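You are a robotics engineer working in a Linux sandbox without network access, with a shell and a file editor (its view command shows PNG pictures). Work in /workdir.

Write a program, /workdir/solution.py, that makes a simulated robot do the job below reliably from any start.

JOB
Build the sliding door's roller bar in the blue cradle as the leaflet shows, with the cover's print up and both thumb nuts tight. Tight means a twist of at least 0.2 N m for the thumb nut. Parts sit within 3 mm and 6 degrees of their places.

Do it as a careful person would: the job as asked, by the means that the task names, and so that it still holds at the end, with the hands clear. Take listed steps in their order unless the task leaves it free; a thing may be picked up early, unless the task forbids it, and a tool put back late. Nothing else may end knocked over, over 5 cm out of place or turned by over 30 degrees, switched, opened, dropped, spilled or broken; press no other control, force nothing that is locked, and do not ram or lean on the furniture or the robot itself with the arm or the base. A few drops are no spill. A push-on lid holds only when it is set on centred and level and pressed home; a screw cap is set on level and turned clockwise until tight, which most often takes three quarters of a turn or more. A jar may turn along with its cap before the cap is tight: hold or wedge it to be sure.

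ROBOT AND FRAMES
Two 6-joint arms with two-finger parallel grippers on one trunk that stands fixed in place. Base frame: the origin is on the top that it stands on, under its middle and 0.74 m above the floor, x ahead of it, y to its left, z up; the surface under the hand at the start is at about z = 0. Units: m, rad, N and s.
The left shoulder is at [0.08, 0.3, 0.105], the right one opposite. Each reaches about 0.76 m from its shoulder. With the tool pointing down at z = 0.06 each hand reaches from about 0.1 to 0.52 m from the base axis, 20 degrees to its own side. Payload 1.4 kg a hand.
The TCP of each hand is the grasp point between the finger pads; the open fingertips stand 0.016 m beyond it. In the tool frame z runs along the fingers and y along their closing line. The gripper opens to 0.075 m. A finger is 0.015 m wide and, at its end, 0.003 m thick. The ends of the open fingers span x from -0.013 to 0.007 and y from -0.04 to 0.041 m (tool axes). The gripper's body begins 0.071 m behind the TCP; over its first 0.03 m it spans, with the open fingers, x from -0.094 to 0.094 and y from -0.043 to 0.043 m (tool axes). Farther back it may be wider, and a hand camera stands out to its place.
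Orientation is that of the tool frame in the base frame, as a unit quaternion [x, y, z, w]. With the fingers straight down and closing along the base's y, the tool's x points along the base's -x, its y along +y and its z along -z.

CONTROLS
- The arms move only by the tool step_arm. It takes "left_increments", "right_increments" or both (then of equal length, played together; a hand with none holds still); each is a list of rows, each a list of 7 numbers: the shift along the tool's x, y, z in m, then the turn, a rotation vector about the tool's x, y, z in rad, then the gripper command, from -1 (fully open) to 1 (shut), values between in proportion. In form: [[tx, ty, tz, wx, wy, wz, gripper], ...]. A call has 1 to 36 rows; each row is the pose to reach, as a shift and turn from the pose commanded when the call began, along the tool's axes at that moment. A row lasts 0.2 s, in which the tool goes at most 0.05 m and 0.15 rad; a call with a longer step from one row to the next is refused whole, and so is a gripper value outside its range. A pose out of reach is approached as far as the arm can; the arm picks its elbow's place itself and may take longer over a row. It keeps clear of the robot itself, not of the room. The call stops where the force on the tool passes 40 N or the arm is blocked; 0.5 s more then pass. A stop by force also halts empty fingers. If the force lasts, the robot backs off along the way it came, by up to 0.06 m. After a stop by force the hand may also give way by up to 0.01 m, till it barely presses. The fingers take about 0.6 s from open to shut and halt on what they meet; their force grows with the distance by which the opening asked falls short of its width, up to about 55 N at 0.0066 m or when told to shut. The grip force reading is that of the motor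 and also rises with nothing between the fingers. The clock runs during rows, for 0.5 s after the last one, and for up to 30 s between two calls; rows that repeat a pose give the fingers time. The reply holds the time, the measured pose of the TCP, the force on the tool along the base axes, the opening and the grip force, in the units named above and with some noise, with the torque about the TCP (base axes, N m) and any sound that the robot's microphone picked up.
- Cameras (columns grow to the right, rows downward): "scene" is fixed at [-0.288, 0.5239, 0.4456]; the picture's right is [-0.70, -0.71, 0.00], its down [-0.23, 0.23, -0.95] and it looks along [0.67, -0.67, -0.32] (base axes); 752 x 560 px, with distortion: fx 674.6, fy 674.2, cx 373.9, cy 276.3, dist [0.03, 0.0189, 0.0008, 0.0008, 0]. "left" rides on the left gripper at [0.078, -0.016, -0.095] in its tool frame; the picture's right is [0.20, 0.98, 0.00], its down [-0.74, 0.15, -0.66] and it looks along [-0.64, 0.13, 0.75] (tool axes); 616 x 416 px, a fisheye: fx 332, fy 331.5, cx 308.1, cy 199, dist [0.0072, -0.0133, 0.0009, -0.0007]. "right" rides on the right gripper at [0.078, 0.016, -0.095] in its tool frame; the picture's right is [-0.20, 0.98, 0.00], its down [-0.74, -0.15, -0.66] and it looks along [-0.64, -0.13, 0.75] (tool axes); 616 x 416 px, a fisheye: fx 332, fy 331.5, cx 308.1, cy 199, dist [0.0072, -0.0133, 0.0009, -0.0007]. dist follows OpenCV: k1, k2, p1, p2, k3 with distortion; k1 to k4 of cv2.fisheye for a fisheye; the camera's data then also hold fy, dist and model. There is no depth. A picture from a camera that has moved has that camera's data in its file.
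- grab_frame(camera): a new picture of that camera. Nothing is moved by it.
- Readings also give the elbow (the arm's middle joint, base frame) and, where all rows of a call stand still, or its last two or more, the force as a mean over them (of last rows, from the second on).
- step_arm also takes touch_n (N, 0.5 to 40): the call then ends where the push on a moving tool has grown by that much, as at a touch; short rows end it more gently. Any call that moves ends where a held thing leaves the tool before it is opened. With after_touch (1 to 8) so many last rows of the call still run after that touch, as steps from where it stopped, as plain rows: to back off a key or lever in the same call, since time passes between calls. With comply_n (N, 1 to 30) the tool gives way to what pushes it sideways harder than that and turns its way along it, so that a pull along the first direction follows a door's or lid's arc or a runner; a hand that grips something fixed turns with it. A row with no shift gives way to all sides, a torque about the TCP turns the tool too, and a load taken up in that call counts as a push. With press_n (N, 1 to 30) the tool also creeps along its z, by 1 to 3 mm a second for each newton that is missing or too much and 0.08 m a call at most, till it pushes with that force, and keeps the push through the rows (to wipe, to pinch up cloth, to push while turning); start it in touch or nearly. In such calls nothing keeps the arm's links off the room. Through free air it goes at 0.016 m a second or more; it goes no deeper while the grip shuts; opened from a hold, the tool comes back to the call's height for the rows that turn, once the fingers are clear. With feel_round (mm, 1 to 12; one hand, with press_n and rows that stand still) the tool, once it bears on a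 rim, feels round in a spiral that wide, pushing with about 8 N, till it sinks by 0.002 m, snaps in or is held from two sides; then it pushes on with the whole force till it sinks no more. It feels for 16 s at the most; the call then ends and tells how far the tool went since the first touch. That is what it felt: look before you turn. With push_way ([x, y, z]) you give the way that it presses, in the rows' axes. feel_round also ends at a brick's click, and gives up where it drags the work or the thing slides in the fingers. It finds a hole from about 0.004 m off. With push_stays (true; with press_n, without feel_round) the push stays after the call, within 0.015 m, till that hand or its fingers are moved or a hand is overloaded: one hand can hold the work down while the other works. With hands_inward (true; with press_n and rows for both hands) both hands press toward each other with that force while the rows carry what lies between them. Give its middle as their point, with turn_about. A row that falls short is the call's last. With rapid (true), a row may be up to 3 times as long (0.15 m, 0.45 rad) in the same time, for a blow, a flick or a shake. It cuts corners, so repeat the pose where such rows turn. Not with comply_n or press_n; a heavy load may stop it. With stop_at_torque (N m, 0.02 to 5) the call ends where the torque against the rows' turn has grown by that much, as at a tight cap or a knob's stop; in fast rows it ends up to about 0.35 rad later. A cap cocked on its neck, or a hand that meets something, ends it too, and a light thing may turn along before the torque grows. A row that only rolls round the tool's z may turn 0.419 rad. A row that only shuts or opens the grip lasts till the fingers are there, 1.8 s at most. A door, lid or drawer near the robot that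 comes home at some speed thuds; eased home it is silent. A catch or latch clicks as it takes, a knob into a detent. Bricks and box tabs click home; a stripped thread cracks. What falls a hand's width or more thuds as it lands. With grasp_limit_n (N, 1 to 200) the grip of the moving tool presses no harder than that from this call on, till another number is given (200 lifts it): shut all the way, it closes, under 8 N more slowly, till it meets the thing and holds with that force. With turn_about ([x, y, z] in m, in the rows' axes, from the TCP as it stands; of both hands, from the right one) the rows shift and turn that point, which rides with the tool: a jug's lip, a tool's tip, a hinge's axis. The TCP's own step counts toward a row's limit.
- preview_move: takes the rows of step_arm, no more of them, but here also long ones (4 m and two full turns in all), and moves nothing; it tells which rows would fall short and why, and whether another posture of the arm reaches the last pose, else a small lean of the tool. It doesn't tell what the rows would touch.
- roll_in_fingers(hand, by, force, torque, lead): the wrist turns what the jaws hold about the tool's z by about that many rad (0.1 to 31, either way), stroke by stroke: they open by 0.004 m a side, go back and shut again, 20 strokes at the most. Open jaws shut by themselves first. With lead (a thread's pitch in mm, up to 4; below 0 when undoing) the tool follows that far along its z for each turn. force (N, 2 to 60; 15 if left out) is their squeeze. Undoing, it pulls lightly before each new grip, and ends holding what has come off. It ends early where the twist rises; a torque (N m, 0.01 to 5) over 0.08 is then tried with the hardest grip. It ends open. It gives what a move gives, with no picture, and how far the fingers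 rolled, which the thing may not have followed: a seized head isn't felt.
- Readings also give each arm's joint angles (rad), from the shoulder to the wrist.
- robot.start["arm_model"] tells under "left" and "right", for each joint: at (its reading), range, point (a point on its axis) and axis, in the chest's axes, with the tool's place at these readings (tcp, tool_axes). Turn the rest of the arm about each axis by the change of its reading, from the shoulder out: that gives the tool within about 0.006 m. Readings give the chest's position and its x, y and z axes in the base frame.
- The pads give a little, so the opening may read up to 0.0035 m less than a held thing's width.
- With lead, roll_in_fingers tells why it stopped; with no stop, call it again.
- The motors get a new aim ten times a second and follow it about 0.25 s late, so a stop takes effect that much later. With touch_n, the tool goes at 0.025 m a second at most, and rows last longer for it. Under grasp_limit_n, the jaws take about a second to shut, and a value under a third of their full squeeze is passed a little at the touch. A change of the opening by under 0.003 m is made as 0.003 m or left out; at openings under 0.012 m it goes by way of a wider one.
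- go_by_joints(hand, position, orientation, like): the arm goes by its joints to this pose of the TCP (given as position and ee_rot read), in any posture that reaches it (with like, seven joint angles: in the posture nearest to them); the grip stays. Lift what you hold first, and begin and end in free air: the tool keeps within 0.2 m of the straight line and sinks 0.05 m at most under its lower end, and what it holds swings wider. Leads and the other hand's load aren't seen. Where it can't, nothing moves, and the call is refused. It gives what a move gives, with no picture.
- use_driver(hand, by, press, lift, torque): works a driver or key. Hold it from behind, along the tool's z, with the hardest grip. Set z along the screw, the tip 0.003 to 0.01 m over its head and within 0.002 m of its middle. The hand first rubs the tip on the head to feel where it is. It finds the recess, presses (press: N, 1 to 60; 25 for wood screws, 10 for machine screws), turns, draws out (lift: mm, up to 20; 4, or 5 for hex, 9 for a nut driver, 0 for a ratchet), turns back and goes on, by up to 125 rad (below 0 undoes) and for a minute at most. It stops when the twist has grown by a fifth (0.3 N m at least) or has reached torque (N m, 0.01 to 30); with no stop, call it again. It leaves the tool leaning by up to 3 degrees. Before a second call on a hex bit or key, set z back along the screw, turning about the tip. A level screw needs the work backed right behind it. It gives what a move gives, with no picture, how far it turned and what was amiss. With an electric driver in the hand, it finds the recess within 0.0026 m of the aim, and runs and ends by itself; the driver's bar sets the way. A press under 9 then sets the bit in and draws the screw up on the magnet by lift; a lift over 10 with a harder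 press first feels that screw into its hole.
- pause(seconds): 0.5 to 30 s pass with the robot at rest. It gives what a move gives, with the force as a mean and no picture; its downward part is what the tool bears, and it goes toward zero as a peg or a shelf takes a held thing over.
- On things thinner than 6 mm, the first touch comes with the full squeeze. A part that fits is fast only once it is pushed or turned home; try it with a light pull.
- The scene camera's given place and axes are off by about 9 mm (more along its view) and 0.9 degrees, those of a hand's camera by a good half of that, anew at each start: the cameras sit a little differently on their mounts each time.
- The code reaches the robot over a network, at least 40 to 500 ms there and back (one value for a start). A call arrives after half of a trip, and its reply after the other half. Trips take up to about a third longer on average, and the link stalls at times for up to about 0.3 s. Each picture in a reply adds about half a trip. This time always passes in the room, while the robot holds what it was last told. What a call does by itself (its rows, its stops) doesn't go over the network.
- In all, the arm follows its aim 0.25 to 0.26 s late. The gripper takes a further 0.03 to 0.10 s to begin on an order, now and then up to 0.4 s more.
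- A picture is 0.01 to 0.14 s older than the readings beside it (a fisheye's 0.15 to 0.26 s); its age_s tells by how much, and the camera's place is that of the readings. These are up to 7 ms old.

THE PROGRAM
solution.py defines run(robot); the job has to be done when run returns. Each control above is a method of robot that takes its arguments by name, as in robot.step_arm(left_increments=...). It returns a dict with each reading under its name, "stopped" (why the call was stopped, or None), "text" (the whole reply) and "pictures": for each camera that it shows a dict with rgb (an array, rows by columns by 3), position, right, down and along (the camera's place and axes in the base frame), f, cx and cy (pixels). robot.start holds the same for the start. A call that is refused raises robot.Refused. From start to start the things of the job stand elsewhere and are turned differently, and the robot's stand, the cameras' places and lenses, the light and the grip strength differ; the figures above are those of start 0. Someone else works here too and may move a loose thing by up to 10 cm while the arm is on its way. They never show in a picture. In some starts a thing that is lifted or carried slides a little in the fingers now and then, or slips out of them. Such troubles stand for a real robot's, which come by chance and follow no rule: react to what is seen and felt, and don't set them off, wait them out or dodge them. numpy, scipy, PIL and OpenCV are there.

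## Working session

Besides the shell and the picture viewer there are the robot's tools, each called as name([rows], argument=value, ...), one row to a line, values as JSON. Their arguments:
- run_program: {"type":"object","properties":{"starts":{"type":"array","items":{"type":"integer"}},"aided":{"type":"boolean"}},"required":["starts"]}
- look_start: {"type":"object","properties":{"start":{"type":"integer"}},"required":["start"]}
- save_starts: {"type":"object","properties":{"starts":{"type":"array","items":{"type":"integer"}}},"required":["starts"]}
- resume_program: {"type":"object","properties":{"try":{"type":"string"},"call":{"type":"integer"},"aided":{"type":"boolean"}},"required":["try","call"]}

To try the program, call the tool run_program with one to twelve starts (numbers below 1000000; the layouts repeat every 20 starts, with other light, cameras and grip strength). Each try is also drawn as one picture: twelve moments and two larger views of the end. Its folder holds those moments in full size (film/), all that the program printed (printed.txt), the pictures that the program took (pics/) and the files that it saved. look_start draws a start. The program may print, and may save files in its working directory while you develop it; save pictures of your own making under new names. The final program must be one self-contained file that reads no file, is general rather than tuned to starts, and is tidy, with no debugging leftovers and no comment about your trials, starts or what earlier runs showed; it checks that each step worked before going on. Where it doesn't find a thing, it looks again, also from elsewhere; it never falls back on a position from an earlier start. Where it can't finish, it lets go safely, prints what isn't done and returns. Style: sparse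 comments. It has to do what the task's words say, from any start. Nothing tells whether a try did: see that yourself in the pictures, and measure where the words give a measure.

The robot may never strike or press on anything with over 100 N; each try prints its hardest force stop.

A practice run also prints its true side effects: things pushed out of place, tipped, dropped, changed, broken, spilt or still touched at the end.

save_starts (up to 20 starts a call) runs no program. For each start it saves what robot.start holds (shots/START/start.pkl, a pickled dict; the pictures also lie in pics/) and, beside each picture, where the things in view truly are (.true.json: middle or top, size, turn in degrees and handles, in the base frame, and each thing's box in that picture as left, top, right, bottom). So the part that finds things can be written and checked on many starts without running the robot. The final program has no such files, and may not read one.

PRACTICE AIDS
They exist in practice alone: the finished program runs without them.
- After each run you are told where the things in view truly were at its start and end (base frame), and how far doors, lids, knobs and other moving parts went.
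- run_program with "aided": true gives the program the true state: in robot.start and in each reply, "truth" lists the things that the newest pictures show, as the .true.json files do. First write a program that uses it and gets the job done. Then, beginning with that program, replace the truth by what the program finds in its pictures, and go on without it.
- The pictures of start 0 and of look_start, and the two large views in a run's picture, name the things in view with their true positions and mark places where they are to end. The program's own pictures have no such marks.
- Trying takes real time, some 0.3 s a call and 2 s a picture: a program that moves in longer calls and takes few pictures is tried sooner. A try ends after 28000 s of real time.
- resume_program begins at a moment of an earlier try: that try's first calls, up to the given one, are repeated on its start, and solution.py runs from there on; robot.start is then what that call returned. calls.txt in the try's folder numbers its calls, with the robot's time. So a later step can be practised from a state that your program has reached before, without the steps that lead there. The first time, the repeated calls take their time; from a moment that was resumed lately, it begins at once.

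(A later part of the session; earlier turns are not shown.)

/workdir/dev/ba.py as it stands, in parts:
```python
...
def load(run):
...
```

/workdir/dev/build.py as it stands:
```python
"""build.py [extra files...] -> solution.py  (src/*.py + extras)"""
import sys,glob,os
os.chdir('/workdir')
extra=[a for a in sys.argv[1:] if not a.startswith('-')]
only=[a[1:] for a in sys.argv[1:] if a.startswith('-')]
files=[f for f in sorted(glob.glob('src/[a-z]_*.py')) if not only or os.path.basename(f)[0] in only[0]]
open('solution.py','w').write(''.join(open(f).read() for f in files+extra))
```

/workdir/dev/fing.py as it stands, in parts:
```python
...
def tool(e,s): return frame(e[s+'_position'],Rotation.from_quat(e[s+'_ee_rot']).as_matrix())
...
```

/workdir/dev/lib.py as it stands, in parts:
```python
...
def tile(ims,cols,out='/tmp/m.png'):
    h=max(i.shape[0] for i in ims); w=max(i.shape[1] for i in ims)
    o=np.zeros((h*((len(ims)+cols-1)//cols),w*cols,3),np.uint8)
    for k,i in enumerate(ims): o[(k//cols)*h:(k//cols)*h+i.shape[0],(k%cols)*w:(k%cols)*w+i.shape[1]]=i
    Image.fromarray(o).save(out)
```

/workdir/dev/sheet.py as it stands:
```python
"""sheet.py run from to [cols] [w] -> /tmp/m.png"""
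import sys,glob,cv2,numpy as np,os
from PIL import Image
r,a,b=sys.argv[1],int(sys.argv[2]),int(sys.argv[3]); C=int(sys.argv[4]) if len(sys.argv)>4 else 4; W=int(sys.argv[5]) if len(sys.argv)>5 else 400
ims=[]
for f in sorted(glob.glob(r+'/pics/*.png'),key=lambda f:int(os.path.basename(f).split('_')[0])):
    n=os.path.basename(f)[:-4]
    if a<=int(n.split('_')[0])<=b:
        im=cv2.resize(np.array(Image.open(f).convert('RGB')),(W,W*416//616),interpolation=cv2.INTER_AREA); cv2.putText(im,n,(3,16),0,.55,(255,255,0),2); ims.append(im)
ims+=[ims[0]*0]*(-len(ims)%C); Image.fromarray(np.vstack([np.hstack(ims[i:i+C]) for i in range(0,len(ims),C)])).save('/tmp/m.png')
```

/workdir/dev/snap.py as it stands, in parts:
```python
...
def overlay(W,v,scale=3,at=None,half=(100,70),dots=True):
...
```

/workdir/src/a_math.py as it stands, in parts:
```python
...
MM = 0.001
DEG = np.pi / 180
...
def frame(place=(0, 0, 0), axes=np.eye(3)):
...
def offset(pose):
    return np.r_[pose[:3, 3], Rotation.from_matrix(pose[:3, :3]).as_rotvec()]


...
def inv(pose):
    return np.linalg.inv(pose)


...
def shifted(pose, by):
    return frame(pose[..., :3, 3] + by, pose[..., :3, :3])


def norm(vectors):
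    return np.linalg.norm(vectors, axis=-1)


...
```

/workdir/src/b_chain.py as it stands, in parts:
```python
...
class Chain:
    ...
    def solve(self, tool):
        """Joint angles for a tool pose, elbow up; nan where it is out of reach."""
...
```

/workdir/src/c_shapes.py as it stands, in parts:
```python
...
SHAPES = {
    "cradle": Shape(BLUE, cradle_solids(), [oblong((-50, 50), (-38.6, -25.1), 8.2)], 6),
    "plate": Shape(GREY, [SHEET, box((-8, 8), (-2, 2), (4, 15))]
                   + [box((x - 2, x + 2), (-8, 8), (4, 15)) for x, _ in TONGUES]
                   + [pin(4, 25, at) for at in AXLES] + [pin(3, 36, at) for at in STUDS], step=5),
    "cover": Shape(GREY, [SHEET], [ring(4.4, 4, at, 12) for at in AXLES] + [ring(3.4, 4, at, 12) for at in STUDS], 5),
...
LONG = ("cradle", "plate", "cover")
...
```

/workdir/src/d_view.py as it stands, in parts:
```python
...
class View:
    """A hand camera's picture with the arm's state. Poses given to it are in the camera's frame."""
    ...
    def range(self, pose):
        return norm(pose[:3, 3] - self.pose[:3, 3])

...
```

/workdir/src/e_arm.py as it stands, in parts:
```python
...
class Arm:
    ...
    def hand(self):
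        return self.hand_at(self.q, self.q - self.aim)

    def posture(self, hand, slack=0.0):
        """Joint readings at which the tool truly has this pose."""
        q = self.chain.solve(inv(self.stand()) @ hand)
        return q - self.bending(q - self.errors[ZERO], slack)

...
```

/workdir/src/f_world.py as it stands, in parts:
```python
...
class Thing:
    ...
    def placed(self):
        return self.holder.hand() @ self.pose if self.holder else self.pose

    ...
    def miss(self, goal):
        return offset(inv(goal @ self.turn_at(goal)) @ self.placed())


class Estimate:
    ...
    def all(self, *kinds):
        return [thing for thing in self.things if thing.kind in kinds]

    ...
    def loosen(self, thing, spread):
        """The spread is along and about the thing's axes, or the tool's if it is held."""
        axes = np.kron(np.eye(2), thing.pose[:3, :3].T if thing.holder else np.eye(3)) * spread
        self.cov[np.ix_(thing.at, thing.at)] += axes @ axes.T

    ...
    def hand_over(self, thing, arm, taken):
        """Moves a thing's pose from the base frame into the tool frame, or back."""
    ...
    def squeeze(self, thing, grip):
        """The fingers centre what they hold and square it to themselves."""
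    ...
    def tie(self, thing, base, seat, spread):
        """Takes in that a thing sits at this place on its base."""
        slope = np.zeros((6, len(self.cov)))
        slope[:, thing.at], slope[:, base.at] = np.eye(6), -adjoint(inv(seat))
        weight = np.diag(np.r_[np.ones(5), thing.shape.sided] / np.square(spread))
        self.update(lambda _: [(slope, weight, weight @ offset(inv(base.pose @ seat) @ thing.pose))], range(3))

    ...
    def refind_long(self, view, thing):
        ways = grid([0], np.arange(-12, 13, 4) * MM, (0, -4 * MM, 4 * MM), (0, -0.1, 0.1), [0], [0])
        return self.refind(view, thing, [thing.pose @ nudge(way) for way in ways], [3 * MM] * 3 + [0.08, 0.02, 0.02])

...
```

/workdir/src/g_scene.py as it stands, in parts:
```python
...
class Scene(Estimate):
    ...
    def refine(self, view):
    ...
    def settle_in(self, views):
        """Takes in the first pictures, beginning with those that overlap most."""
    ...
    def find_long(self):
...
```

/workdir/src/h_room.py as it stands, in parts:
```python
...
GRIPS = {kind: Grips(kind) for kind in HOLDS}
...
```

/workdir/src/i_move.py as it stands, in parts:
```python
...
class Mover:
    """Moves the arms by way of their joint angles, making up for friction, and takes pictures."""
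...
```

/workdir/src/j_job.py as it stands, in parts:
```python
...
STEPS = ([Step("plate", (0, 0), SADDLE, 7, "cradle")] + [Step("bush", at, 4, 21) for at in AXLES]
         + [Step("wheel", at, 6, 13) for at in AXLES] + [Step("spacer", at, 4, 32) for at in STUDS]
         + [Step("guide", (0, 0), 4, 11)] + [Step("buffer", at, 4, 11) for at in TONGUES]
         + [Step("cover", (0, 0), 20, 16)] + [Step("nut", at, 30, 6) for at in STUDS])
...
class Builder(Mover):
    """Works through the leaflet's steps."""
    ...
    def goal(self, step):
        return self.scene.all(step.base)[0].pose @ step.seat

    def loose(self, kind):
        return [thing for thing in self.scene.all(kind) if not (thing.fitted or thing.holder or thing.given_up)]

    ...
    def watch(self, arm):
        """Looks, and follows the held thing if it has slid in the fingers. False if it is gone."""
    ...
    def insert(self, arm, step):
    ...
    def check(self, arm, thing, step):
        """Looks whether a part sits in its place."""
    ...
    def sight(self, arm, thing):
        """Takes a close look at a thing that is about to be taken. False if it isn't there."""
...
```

```bash
cd /workdir && python3 dev/build.py && paste <(sed -n 1,90p runs/037_start188/calls.txt) <(sed -n 1,90p runs/038_start188/calls.txt) | sed -n '1,8p;40,90p'; sed -n 1,75p runs/038_start188/log.txt | cut -c1-220; python3 dev/sheet.py runs/037_start188 54 93 4 460
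```

```text
1 0.9 s go_by_joints	1 0.9 s go_by_joints
2 4.4 s step_arm	2 4.4 s step_arm
3 5.3 s go_by_joints	3 5.3 s go_by_joints
4 8.9 s step_arm	4 8.9 s step_arm
5 11.9 s step_arm	5 11.9 s step_arm
6 12.1 s grab_frame	6 12.1 s grab_frame
7 16.1 s step_arm	7 16.1 s step_arm
8 16.4 s grab_frame	8 16.4 s grab_frame
40 91.6 s grab_frame	40 91.7 s grab_frame
41 95.9 s step_arm	41 96.0 s step_arm
42 96.1 s grab_frame	42 96.2 s grab_frame
43 99.8 s step_arm	43 101.1 s step_arm
44 106.8 s step_arm	44 105.5 s step_arm
45 107.1 s grab_frame	45 105.7 s grab_frame
46 110.2 s step_arm	46 111.1 s step_arm
47 110.4 s grab_frame	47 112.6 s step_arm
48 112.4 s step_arm	48 120.7 s step_arm
49 118.2 s step_arm	49 122.8 s step_arm
50 118.5 s grab_frame	50 123.0 s grab_frame
51 120.4 s step_arm	51 124.9 s step_arm
52 123.8 s step_arm	52 128.2 s step_arm
53 125.1 s step_arm	53 129.6 s step_arm
54 127.4 s step_arm	54 131.9 s step_arm
55 135.5 s step_arm	55 140.0 s step_arm
56 139.1 s step_arm	56 143.5 s step_arm
57 139.3 s grab_frame	57 143.8 s grab_frame
58 142.8 s step_arm	58 147.2 s step_arm
59 143.0 s grab_frame	59 147.5 s grab_frame
60 146.7 s step_arm	60 151.0 s step_arm
61 146.9 s grab_frame	61 152.1 s step_arm
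62 150.6 s step_arm	62 152.3 s grab_frame
63 150.8 s grab_frame	63 154.1 s step_arm
64 154.3 s step_arm	64 156.6 s step_arm
65 155.5 s step_arm	65 157.9 s step_arm
66 155.7 s grab_frame	66 158.2 s grab_frame
67 160.1 s step_arm	67 167.2 s step_arm
68 162.6 s step_arm	68 168.5 s step_arm
69 164.0 s step_arm	69 168.8 s grab_frame
70 164.3 s grab_frame	70 174.3 s step_arm
71 173.0 s step_arm	71 174.6 s grab_frame
72 174.4 s step_arm	72 176.9 s step_arm
73 174.6 s grab_frame	73 180.3 s step_arm
74 176.8 s step_arm	74 183.6 s step_arm
75 180.2 s step_arm	75 185.0 s step_arm
76 183.5 s step_arm	76 187.4 s step_arm
77 184.9 s step_arm	77 194.0 s step_arm
78 187.2 s step_arm	78 194.2 s grab_frame
79 193.9 s step_arm	79 197.7 s step_arm
80 194.1 s grab_frame	80 197.9 s grab_frame
81 197.6 s step_arm	81 201.6 s step_arm
82 197.8 s grab_frame	82 201.8 s grab_frame
83 201.6 s step_arm	83 207.4 s step_arm
84 201.8 s grab_frame	84 208.6 s step_arm
85 205.3 s step_arm	85 208.8 s grab_frame
86 206.2 s go_by_joints	86 210.6 s step_arm
87 207.4 s step_arm	87 213.2 s step_arm
88 207.6 s grab_frame	88 214.5 s step_arm
89 209.6 s step_arm	89 214.8 s grab_frame
90 212.7 s step_arm	90 221.0 s step_arm
[77 #36] survey 
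  travel R [-0.52, -0.21, 1.97, 1.44, 1.57, -0.0] -> True 
  look R -> {wheel:1.00 nut:0.87 cradle:0.94} #38 jump [ 0.3  0.8 -0.   0.  -0.  -0. ]
  travel R [-0.87, -0.2, 1.73, 1.35, 1.57, -0.0] -> True 
  look R -> {wheel:1.00 guide:1.00 cradle:1.00} #40 jump [-0.5 -0.1 -0.   0.  -0.1  0.2]
  travel R [-0.87, 0.43, 1.15, 1.07, 1.57, -0.0] -> True 
  look R -> {wheel:1.00} #42 jump [ 0.8  0.   0.7 -0.   0.2 -0.1]
  travel R [-0.87, -0.26, 1.99, 1.41, 1.57, -0.0] -> True 
  travel L [1.22, -0.2, 1.73, 1.35, 1.57, 0.0] -> True 
  look L -> {bush:1.00 bush:1.00 spacer:1.00} #45 jump [ 1.  -0.5 -0.2 -0.1  0.1 -0.1] new ['bush[105  23   0]']
  -> True 
[105 #45] fit plate@[0 0]
  plan plate@[0 0] -> (4.62 plate[ 265 -109    6] R 3 T[ 262 -108   28] None) pitch -1 lean -6 width 4
  travel L [-0.26, -0.26, 1.99, 1.41, 1.57, 0.0] -> True 
  arrive R T[ 262 -108   63] afar=True -> True miss [ 0.1  0.3 -0.9 -0.2 -0.4  0.1]
  look R -> {plate:0.95 cradle:0.91 buffer:0.96} #50 jump [ 1.4  1.3 -0.2 -0.1  0.2  0. ] new ['bush[504 114   0]'] gone ['bush[504 115   0]']
  plan plate@[0 0] -> (4.5 plate[ 264 -109    6] R 3 T[ 262 -108   28] None) pitch -1 lean -6 width 4
  [122 #50] grasp (4.5 plate[ 264 -109    6] R 3 T[ 262 -108   28] None)
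    arrive R T[ 262 -108   28] 0.018 -> True miss [-0.9 -0.1  0.  -0.2  0.1 -0.2]
    -> plate(held) width 3.6
  [131 #54] insert R plate@[0 0]
    arrive R T[ 339 -247   69] afar=True -> True miss [-1.3 -2.7 -3.5  0.7 -0.8  0.2]
    look R -> {plate:0.96 cradle:1.00 cover:0.93} #57 jump [ 0.4  1.   0.  -0.2  0.1 -0.2] slid [ 0.  -0.  -0.2  0.2  0.9  0.1]
    arrive R T[ 339 -246   56] -> True miss [ 0.4 -0.1 -1.4  0.2 -0.4  0.1]
    look R -> {plate:0.97 cradle:1.00 cover:0.99} #59 jump [-0.2 -0.2 -0.2  0.   0.   0.1] slid [-0.2  0.   0.5 -0.1 -0.6  0. ]
    hover [ 0.6  0.2  8.3 -0.1 -0.9 -0.2]
    down [-0.8 -0.2  0.2  0.5 -0.1  0.2]
    look R -> {plate:0.90 cradle:1.00 cover:1.00} #62 jump [ 0.3 -0.2  0.1  0.   0.  -0.1] slid [-0.1 -0.   0.4  0.   0.4  0. ]
    look R -> {plate:0.99 cradle:1.00 cover:0.91} #66 jump [-0.3  0.2 -0.  -0.  -0.1  0.1]
    released [-0.1 -0.2 -0.   0.3 -0.   0.1] True
    -> True 
  -> plate[ 339 -246   24] 
[157 #66] fit bush@[-105  -10]
  plan bush@[-105  -10] -> (2.45 bush[127  69   0] R 5 T[128  70  22] None) pitch 0 lean 0 width 14
  arrive R T[128  70  57] afar=True -> True miss [-0.   1.8  6.8 -1.1 -0.7 -0.3]
  look R -> {bush:0.09 bush:1.00 bush:1.00} #69 jump [ 0.8 -0.7  0.3  0.1  0.3 -0. ] new ['bush[171  24   0]'] gone ['bush[127  69   0]']
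  plan bush@[-105  -10] -> (2.63 bush[104  24   0] R 5 T[105  25  22] None) pitch 0 lean 0 width 14
  arrive R T[105  25  57] afar=True -> True miss [-0.9  0.5  1.  -0.4 -0.2  0.2]
  look R -> {bush:0.94 bush:1.00 spacer:1.00} #71 jump [ 0.1  0.1  0.3  0.1  0.  -0. ] new ['bush[503 114   0]'] gone ['bush[504 114   0]']
  plan bush@[-105  -10] -> (2.07 bush[104  24   0] R 5 T[105  25  22] None) pitch 0 lean 0 width 14
  [174 #71] grasp (2.07 bush[104  24   0] R 5 T[105  25  22] None)
    arrive R T[105  25  22] 0.018 -> True miss [ 0.4  0.1  2.1 -0.3 -0.4 -0.1]
    arrive R T[105  25  22] 0.018 -> True miss [-0.9 -0.  -1.3  0.4  0.2 -0. ]
    -> bush(held) width 12.4
  [187 #76] insert R bush@[-105  -10]
    arrive R T[ 327 -141   85] afar=True -> True miss [ 1.2  0.1  0.   0.  -0.   0.2]
    look R -> {bush:1.00 plate:0.87 cradle:0.68} #78 jump [-0.6  0.2 -0.1 -0.1 -0.1  0.1] slid [-0.5 -0.  -0.1  0.  -0.5 -0. ]
    arrive R T[ 326 -141   72] -> True miss [ 0.4 -0.8 -0.4  0.2 -0.1 -0.1]
    look R -> {bush:0.94 plate:0.82 cradle:0.59} #80 jump [ 0.  -0.1  0.1  0.1 -0.  -0.1] slid [-0.1 -0.  -0.1  0.  -0.9 -0. ]
    arrive R T[ 327 -141   72] -> True miss [ 0.2 -0.4  0.4 -0.1 -0.2 -0.2]
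    look R -> {bush:0.94 plate:0.80 cradle:0.50} #82 jump [ 0.3  0.1  0.1 -0.   0.1  0.1] slid [-0.1 -0.   0.   0.  -0.7 -0. ]
    hover [ 0.4  0.1 24.3  0.8 -0.1  0. ]
    down [-0.1 -0.4  0.3 -0.1 -0.2 -0. ]
    look R -> {bush:0.82 cradle:0.53 plate:0.95} #85 jump [-0.7 -0.1  0.3 -0.  -0.1  0. ] slid [-0.  0.  0. -0. -0.  0.]
    look R -> {plate:0.87 cradle:0.74 bush:1.00} #89 jump [-0.3  0.4 -0.2 -0.  -0.1 -0.1]
    released [ 0.2 -0.   0.1 -0.   0.1 -0. ] True
    -> True 
  -> bush[ 326 -141   28] 
[214 #89] fit bush@[-45 -10]
  plan bush@[-45 -10] -> (2.7 bush[171  25   0] R 5 T[171  25  22] None) pitch 0 lean 0 width 14
  arrive R T[171  25  57] afar=True -> True miss [-2.3 -0.1  0.4 -0.4  0.1  0.3]
  look R -> {bush:1.00 spacer:1.00 spacer:1.00} #91 jump [ 1.2 -0.5  0.1  0.1  0.3 -0. ]
  plan bush@[-45 -10] -> (2.11 bush[171  25   0] R 5 T[171  25  22] None) pitch 0 lean 0 width 14
  [221 #91] grasp (2.11 bush[171  25   0] R 5 T[171  25  22] None)
    arrive R T[171  25  22] 0.018 -> True miss [ 0.6 -0.2  0.5  0.   0.1 -0.2]
    -> bush(held) width 12.6
  [230 #95] insert R bush@[-45 -10]
    arrive R T[ 328 -200   87] afar=True -> True miss [ 0.3  0.8 -1.3 -0.2  0.1  0.1]
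    look R -> {bush:0.89 plate:0.86 cradle:0.91} #97 jump [ 0.1  0.1  0.2 -0.   0.   0. ] slid [-0.2 -0.   0.   0.1 -1.3  0. ]
    arrive R T[ 328 -200   74] -> True miss [0.4 0.2 0.2 0.  0.1 0.1]
    look R -> {bush:0.89 plate:0.87 cradle:0.90} #99 jump [-0.1 -0.4 -0.2  0.1 -0.1  0. ] slid [-0.1 -0.   0.  -0.  -0.7 -0. ]
    hover [ 1.   0.2 24.3  0.5 -0.4  0. ]
    down [-0.3  0.5 -0.1  0.1  0.   0. ]
    look R -> {bush:1.00 plate:0.88 cradle:0.71} #102 jump [ 0.4 -0.3  0.1 -0.  -0.   0.2] slid [-0.  -0.  -0.1  0.  -0.8 -0. ] gone ['spacer[204 104   0]']
    look R -> {plate:0.89 cradle:0.96 bush:0.96} #106 jump [-0.9  0.2 -0.2  0.  -0.2 -0.3] new ['spacer[204 103   0]']
```

View /tmp/m.png

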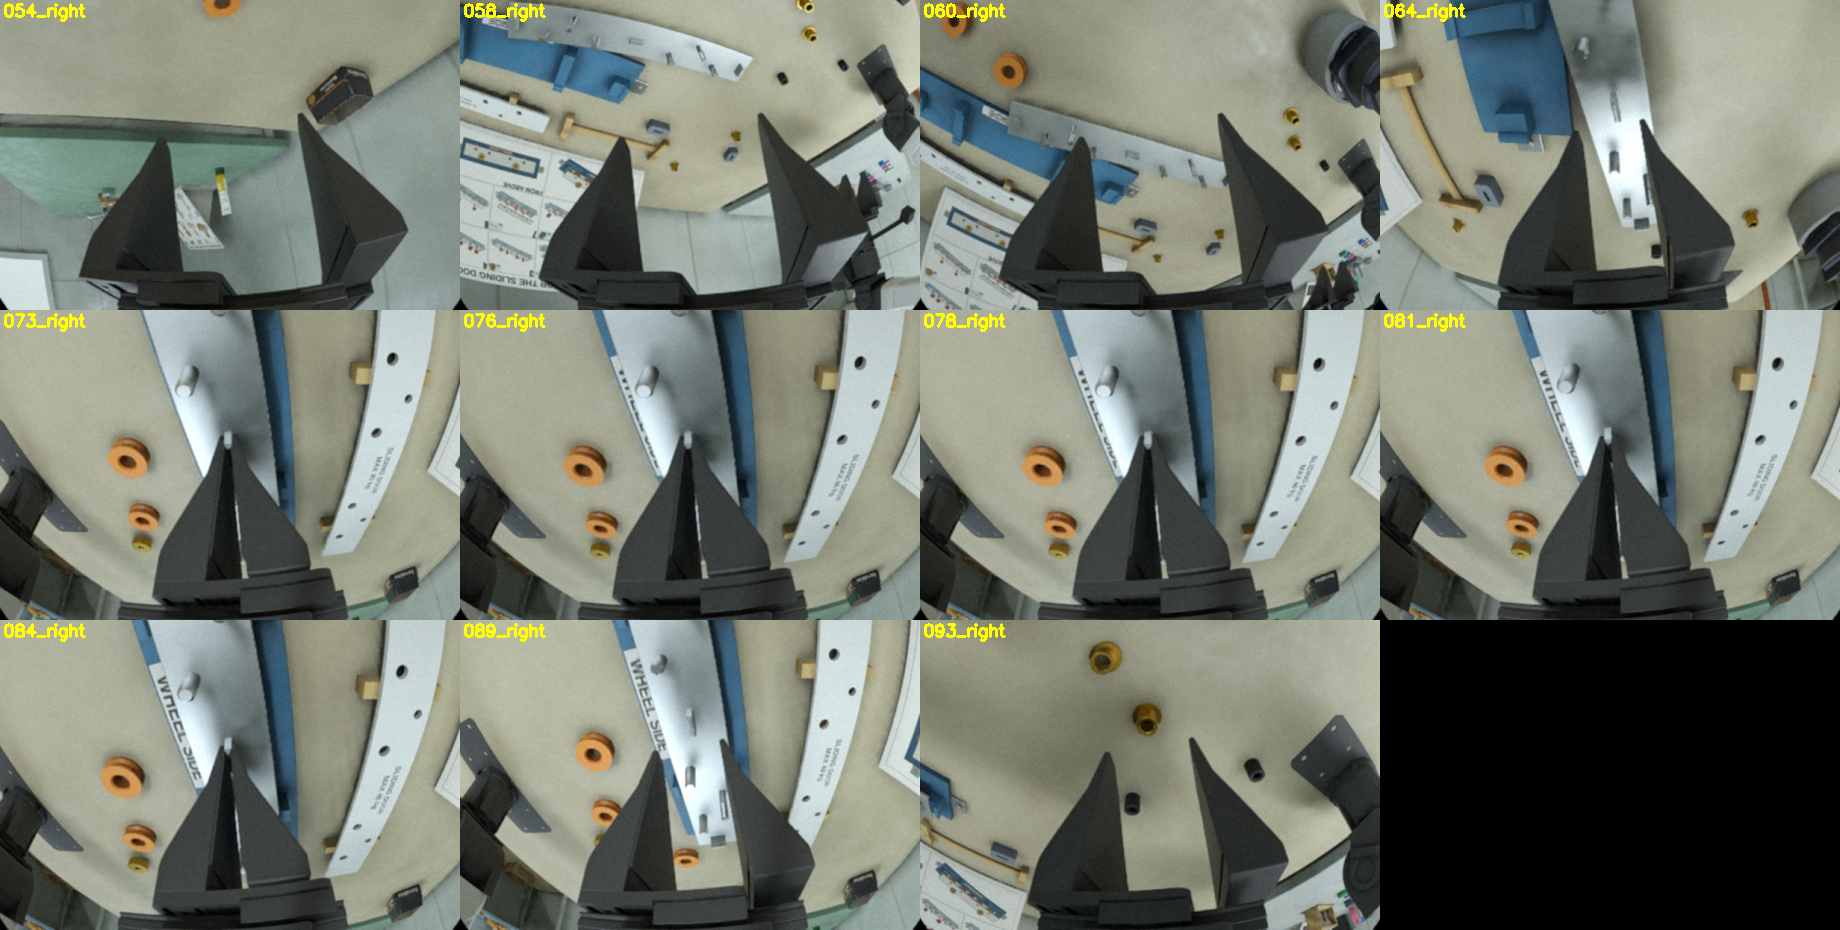

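```bash
cd /workdir && cat dev/lib.py | head -30; cat > dev/t53.py <<'E'
import sys; sys.path.insert(0,'/workdir/dev')
from snap import *
import json
run='runs/037_start188'; L=pickle.load(open('runs/038_start188/log.pkl','rb'))
files=[f for f in sorted(glob.glob(run+'/pics/*.png')) if '/000_' not in f]
class R: start=L[0][2]
def make():
    b=Builder(R); b.k=0; return b
def picture(b,arm):
    f=files[b.k]; b.k+=1; p=json.load(open(f[:-4]+'.json')); assert arm.side in f,f; b.name=f[-14:-4]
    p['rgb']=np.array(Image.open(f).convert('RGB')); return View(p,arm)
def go(b,slack=None):
    f=files[b.k]; p=json.load(open(f[:-4]+'.json')); arm=b.arms['right' in f]
    ax=Rotation.from_matrix(np.array([p[k] for k in('right','down','along')]).T).as_matrix()
    q=arm.chain.solve(frame(p['position'],ax)@inv(arm.camera))
    if slack=='down':
        back=arm.chain.solve(shifted(arm.chain.tool(q),Z*.012))-q; ways=(back<.003).astype(int); ways[1:4]=back[1:4]<0
    else: ways=(q>arm.q).astype(int)
    arm.q=q; arm.aim=q+arm.lags[ways,range(6)]*(slack!='none'); return arm
Mover.picture=picture
def num(b): return int(os.path.basename(files[b.k])[:3])
def rel(b):
    s=b.scene; c,p=s.all('cradle')[0],s.all('plate')[0]
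    return 'cradle %s plate-in-cradle %s'%(c.pose[:3,3]*1e3,offset(inv(c.pose)@p.placed())*U)
U=np.r_[[1e3]*3,[1/DEG]*3]
_look=Mover.look; ims=[]
def look(b,arm):
    r=_look(b,arm); print(b.name,{t.kind:round(float(x),2) for t,x in r.items() if t.kind in LONG or t.holder},rel(b) if b.scene.all('plate') else '')
    ims.append(overlay(b.scene,b.view,2)); return r
Mover.look=look
def take(b,arm,kind,w):
    t=min(b.loose(kind),key=lambda t:norm((t.pose-arm.hand())[:3,3])); G=GRIPS[kind]
    H=(t.pose@t.shape.spins)[:,None]@G.poses; H=H.reshape(-1,4,4); h=min(H,key=lambda h:norm(offset(inv(arm.hand())@h)[3:]))
    s=arm.q-arm.aim; arm.q=arm.posture(h,s); arm.aim=arm.q-s; arm.width=w; g=inv(t.pose)@h
    b.scene.hand_over(t,arm,True); b.scene.squeeze(t,g); arm.holding=w,w; return t
def upto(n):
    b=make(); b.scene.settle_in([b.picture(go(b)) for _ in range(16)]); b.scene.find_long()
    while num(b)<64: b.look(go(b)); b.scene.find_long()
    arm=go(b,'down'); arm.width=.034; b.sight(arm,b.scene.all('plate')[0]); t=take(b,arm,'plate',.0036)
    while num(b)<89: b.watch(go(b,'down' if num(b)<84 else 'none'))
    b.scene.hand_over(t,arm,False); arm.width=.034; print(b.check(go(b),t,STEPS[0]))
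    arm=go(b,'down'); arm.width=.044; b.look(arm); t=take(b,arm,'bush',.0124)
    while num(b)<n: b.watch(go(b,'down')); print('   miss',t.miss(b.goal(STEPS[1]))*U)
    return b
if __name__=='__main__':
    b=upto(120); tile([ims[-8],ims[-5]],2)
E
OMP_NUM_THREADS=1 python3 dev/t53.py
```

```text
import glob,pickle,os,sys,time,json
from PIL import Image
for _f in sorted(glob.glob('/workdir/src/[a-z]_*.py')): exec(compile(open(_f).read(),_f,'exec'))
np.set_printoptions(precision=2,suppress=True,linewidth=200)
U=np.r_[[1e3]*3,[1/DEG]*3]
def tile(ims,cols,out='/tmp/m.png'):
    h=max(i.shape[0] for i in ims); w=max(i.shape[1] for i in ims)
    o=np.zeros((h*((len(ims)+cols-1)//cols),w*cols,3),np.uint8)
    for k,i in enumerate(ims): o[(k//cols)*h:(k//cols)*h+i.shape[0],(k%cols)*w:(k%cols)*w+i.shape[1]]=i
    Image.fromarray(o).save(out)
/049_right {'cradle': 0.84, 'cover': 0.97, 'plate': 0.67} cradle [ 339.57 -245.66   -0.02] plate-in-cradle [-138.52  -72.11    5.92    0.75    8.14 -167.96]
/051_right {'cradle': 1.0, 'cover': 0.97} cradle [ 339.56 -245.68   -0.01] plate-in-cradle [-138.52  -72.11    5.92    0.75    8.14 -167.96]
/054_right {} cradle [ 339.61 -245.71   -0.01] plate-in-cradle [-138.52  -72.11    5.93    0.75    8.14 -167.96]
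/058_right {'cradle': 0.92, 'cover': 0.96, 'plate': 0.65} cradle [ 339.62 -245.83   -0.01] plate-in-cradle [-138.54  -72.12    5.94    0.73    8.14 -167.95]
/060_right {'cradle': 0.93, 'cover': 0.99, 'plate': 0.52} cradle [ 339.63 -245.87   -0.01] plate-in-cradle [-138.55  -72.14    5.98    0.73    8.11 -167.95]
/064_right {'cradle': 0.91, 'cover': 1.0, 'plate': 0.99} cradle [ 339.66 -245.75   -0.01] plate-in-cradle [-138.56  -72.6     5.88    0.73    8.04 -167.94]
/073_right {'cradle': 1.0, 'cover': 0.92, 'plate': 0.62} cradle [ 339.67 -245.69   -0.01] plate-in-cradle [-0.85 -0.9  43.49 -0.25 -0.53  0.18]
/076_right {'cradle': 1.0, 'cover': 0.99, 'plate': 0.97} cradle [ 339.68 -245.65   -0.01] plate-in-cradle [ 1.45 -0.6  32.99  0.17 -0.33 -0.13]
/078_right {'cradle': 1.0, 'cover': 0.98, 'plate': 0.98} cradle [ 339.7  -245.62   -0.01] plate-in-cradle [ 1.01  0.14 32.97  0.31 -0.19  0.23]
/081_right {'cradle': 1.0, 'cover': 0.99, 'plate': 0.76} cradle [ 339.69 -245.61   -0.01] plate-in-cradle [-0.13  0.12 34.3   0.03 -2.86 -0.22]
/084_right {'cradle': 1.0, 'cover': 1.0, 'plate': 0.67} cradle [ 339.7  -245.61   -0.02] plate-in-cradle [ 3.62 -0.47 29.38  0.2  -2.63 -0.06]
/089_right {'cradle': 1.0, 'cover': 0.91, 'plate': 0.72} cradle [ 339.67 -245.66   -0.02] plate-in-cradle [ 0.45 -0.29 26.54 -0.69 -0.68 -0.12]
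False
/093_right {'cradle': 0.86, 'plate': 0.5} cradle [ 339.66 -245.82   -0.01] plate-in-cradle [ 0.52 -0.31 26.38 -0.62 -0.76 -0.1 ]
/102_right {'bush': 0.95, 'cradle': 0.64, 'cover': 0.99, 'plate': 0.46} cradle [ 339.74 -245.56   -0.01] plate-in-cradle [ 0.46 -0.16 26.63 -0.39 -0.47 -0.18]
   miss [ 0.74 -0.31 34.77  0.8  -0.36  0.  ]
/104_right {'bush': 0.95, 'cradle': 0.53, 'cover': 0.96, 'plate': 0.52} cradle [ 339.77 -245.54   -0.02] plate-in-cradle [ 0.52 -0.15 26.57 -0.39 -0.46 -0.19]
   miss [ 0.69  0.2  23.1   1.11 -0.78  0.01]
/106_right {'bush': 0.94, 'cradle': 0.71, 'cover': 0.97, 'plate': 0.49} cradle [ 339.79 -245.5    -0.02] plate-in-cradle [ 0.55 -0.11 26.55 -0.33 -0.43 -0.19]
   miss [-0.6   0.21 22.81  0.29 -0.07  0.  ]
/111_right {'bush': 0.94, 'cradle': 0.76, 'cover': 0.99, 'plate': 0.45} cradle [ 339.79 -245.54   -0.03] plate-in-cradle [ 0.55 -0.09 26.52 -0.31 -0.44 -0.19]
   miss [-0.54 -0.67 19.96  0.39  0.1  -0.  ]
/114_right {'bush': 0.94, 'cradle': 0.45, 'cover': 0.98, 'plate': 0.52} cradle [ 339.8  -245.52   -0.03] plate-in-cradle [ 0.57 -0.07 26.51 -0.29 -0.43 -0.19]
   miss [-1.23 -1.29 23.56  0.04  0.18 -0.  ]
/117_right {'bush': 0.94, 'cradle': 0.49, 'cover': 0.95, 'plate': 0.48} cradle [ 339.81 -245.52   -0.04] plate-in-cradle [ 0.58 -0.06 26.5  -0.26 -0.42 -0.19]
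   miss [-0.51 -0.23 23.53  0.21 -0.03  0.  ]
```

View /tmp/m.png

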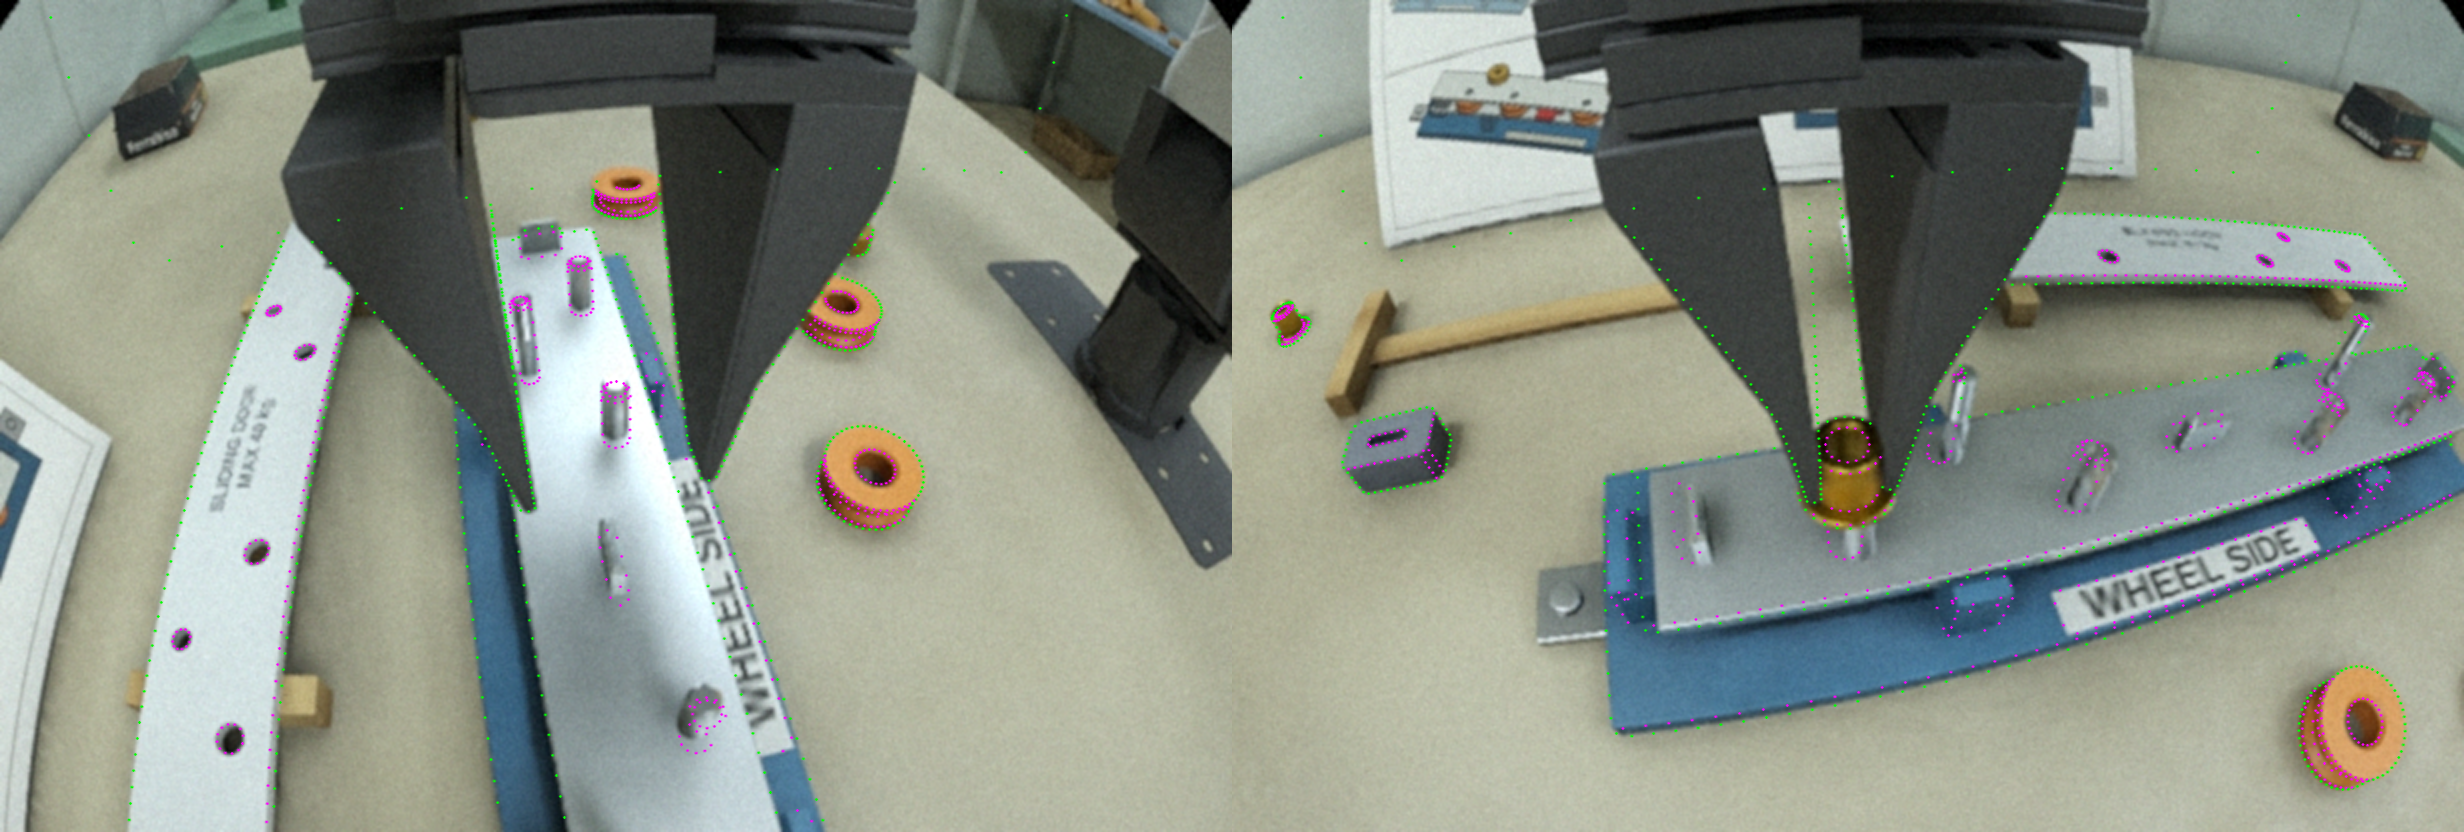

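```bash
cd /workdir && cat > dev/t54.py <<'E'
from t53 import *
import t53
b=upto(107); s=b.scene; p=s.all('plate')[0]; c=s.all('cradle')[0]
def show(tag,s,r): 
    p=s.all('plate')[0]; c=s.all('cradle')[0]; print(tag,round(r,2),offset(inv(c.pose)@p.pose)*U,'sd',np.sqrt(np.diag(s.cov)[p.at])*U,'miss',s.arms[1].held.miss(p.pose@STEPS[1].seat)*U)
show('now',s,0)
def clone(): 
    B=copy.deepcopy(b,{id(x):x for x in SHAPES.values()}); return B,B.scene,B.scene.all('plate')[0],B.scene.all('cradle')[0]
B,S,P,C=clone(); t=time.time(); show('refind_long',S,S.refind_long(B.view,P)); print(time.time()-t); a=overlay(S,B.view,2)
B,S,P,C=clone(); S.loosen(P,[.02]*3+[.3]*3); S.tie(P,C,STEPS[0].seat,[.3*MM]*3+[.003,.2*MM/.157,.5*MM/.157]); show('tied',S,0); show('tied+',S,S.refine(B.view)[P]); a2=overlay(S,B.view,2)
B,S,P,C=clone(); S.loosen(P,[.002]*3+[.03,.01,.01]); show('loose',S,S.refine(B.view)[P])
tile([a[300:],a2[300:]],1)
E
cd dev && sed -i "s#^run='runs#os.chdir('/workdir'); run='runs#" t53.py && OMP_NUM_THREADS=1 python3 t54.py | tail -7; cd ..; echo; for r in runs/034_* runs/031_*; do echo $r $(grep -m1 -B1 released $r/log.txt | sed -e 's/.*\(plate:[0-9.]*\).*/\1/' | tr -s ' ' | cut -c1-70) $(grep -B1 hover $r/log.txt | grep -o 'plate:[0-9.]*' | cut -c8- | sed -n 2,17p); done
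```

```text
   miss [-0.6   0.21 22.81  0.29 -0.07  0.  ]
now 0 [ 0.55 -0.11 26.55 -0.33 -0.43 -0.19] sd [2.01 1.88 0.15 0.14 0.05 0.25] miss [-0.6   0.21 22.81  0.29 -0.07  0.  ]
refind_long 0.76 [ 3.63 -0.24 26.27  2.83 -0.3   0.06] sd [2.01 1.89 0.23 0.23 0.09 0.25] miss [-1.4   3.91 23.37 -2.04  2.06  0.04]
3.8702168464660645
tied 0 [ 0. -0. 24. -0. -0. -0.] sd [2.03 1.9  0.31 0.18 0.08 0.31] miss [-0.1   0.26 24.62 -0.24 -0.14 -0.  ]
tied+ 0.41 [-0.31  0.24 24.32  0.06 -0.06  0.35] sd [2.01 1.88 0.21 0.16 0.07 0.25] miss [ 0.5   0.39 24.32 -0.16 -0.05 -0.  ]
loose 0.55 [ 0.32 -1.35 28.09  1.69  0.09  0.24] sd [2.02 1.88 0.27 0.27 0.12 0.25] miss [ 1.47  2.37 20.52 -1.42  0.98  0.01]

runs/034_start160 refind plate[ 320 -197 24] arr -> 0.589 released [-5.5 2.4 3.4 -0.6 1.2 0.6] False .99 .80 .82 .89 .96 .86 .94 .91 .71 .88 .86 .90 .00 .70 .54
runs/034_start161 plate:0.99 released [ 0.1 -0.1 0.1 0.1 0. -0. ] True .99 .68 .77 .82 .98 .83 .85 .84 .97 .98 .94 .91 .52 .89
runs/034_start163 plate:0.98 released [-0.9 -0.5 0.1 0. 0. 0.1] True .90 .81 .79 .75 .72 .77 .78 .75 .84 .86 .87 .84 .85 .87 .82 .67
runs/034_start164 plate:1.00 released [ 0. 0.1 0.1 0.1 -0. -0. ] True .75 .89 .94 .00 .89 .86 .85 .98 .86 .95 .89 .78 .44
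runs/034_start166 plate:1.00 released [-0.1 0. -0. 0. -0. -0.2] True .83 .98 .91 .90 .98 .97 .98 .00 .91 .90 .93 .82 .55
runs/034_start167 plate:0.99 released [-0.1 0.6 0.1 -0.3 0. 0. ] True .97 .96 .87 .83 .78 .92 .88 .71 .92 .82 .73
runs/034_start169 plate:0.99 released [ 0.3 -0.2 0.2 0.3 0. -0. ] True .00 .94 .92 .86 .71 .95 .92 .94 .86 .89 .91 .86
runs/034_start175 plate:1.00 released [ 0.4 0.3 0.4 -0.1 0. -0.1] True .84 .77 .81 .96 .79 .76 .90 .68 .99 .90 .90 .79 .50
runs/034_start177 plate:1.00 released [ 0.3 -0. 0.3 -0.3 -0. -0. ] True .98 .95 .97 .98 .95 .91 .96 .79 .00 .93 .92 .39
runs/034_start178 plate:1.00 released [-0.1 0.4 0.1 0.2 -0. -0. ] True .97 .80 .94 .90 .96 .94 .92 .00 .90 .90 .87 .71 .53
runs/031_start102 plate:0.99 released [ 0.1 0.3 0. -0.3 -0. 0.2] True .64 .88 .83 .73 .91 .89 .91 .88 .91 .89 .91 .98 .77
runs/031_start105 plate:0.73 released [ 0.1 -0.2 0.4 -0. -0. -0.2] True .87 .67 .74 .96 .87 .68 .97 .93 .96 .94 .83 .92 .92 .59 .79
runs/031_start108 plate:1.00 released [-0.2 0.1 0. 0.1 -0. -0.1] True .82 .94 .84 .87 .94 .91 .87 .98 .92 .86 .89 .82 .91
runs/031_start110 plate:0.95 released [-0. 0.4 0.2 0.2 0. 0. ] True .71 .88 .86 .00 .94 .94 .87 .69 .91 .87 .77 .71 .76
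runs/031_start111 plate:0.99 released [ 0.2 0. 0.3 0. -0.1 -0. ] True .80 .88 .82 .61 .94 .94 .88 .93 .86 .86 .93 .51 .55
runs/031_start112 plate:0.92 released [ 0. -0.5 0.1 -0. -0. 0. ] True .86 .93 .88 .78 .88 .96 .93 .95 .86 .92 .89 .93 .63
runs/031_start113 plate:0.98 released [-0.1 -0.2 -0.2 -0.1 0. -0. ] True .97 .91 .86 .90 .94 .91 .91 .89 .92 .92 .93 .88 .56
runs/031_start114 plate:0.70 released [ 0.1 -0.1 0.7 -0.1 0.1 -0.1] True .67 .72 .96 .00 .97 .89 .88 .91 .61 .63 .76 .43 .97
runs/031_start116 plate:0.99 released [-0.2 -0.3 -0.1 0.1 -0. -0. ] True .80 .95 .94 .89 .97 .95 .90 .93 .90 .89 .95 .25 .57
runs/031_start119 plate:1.00 released [ 0.1 -0.3 0.2 0. -0. -0.1] True .98 .90 .86 .95 .85 .94 .92 .93 .93 .00 .94 .89 .60
```

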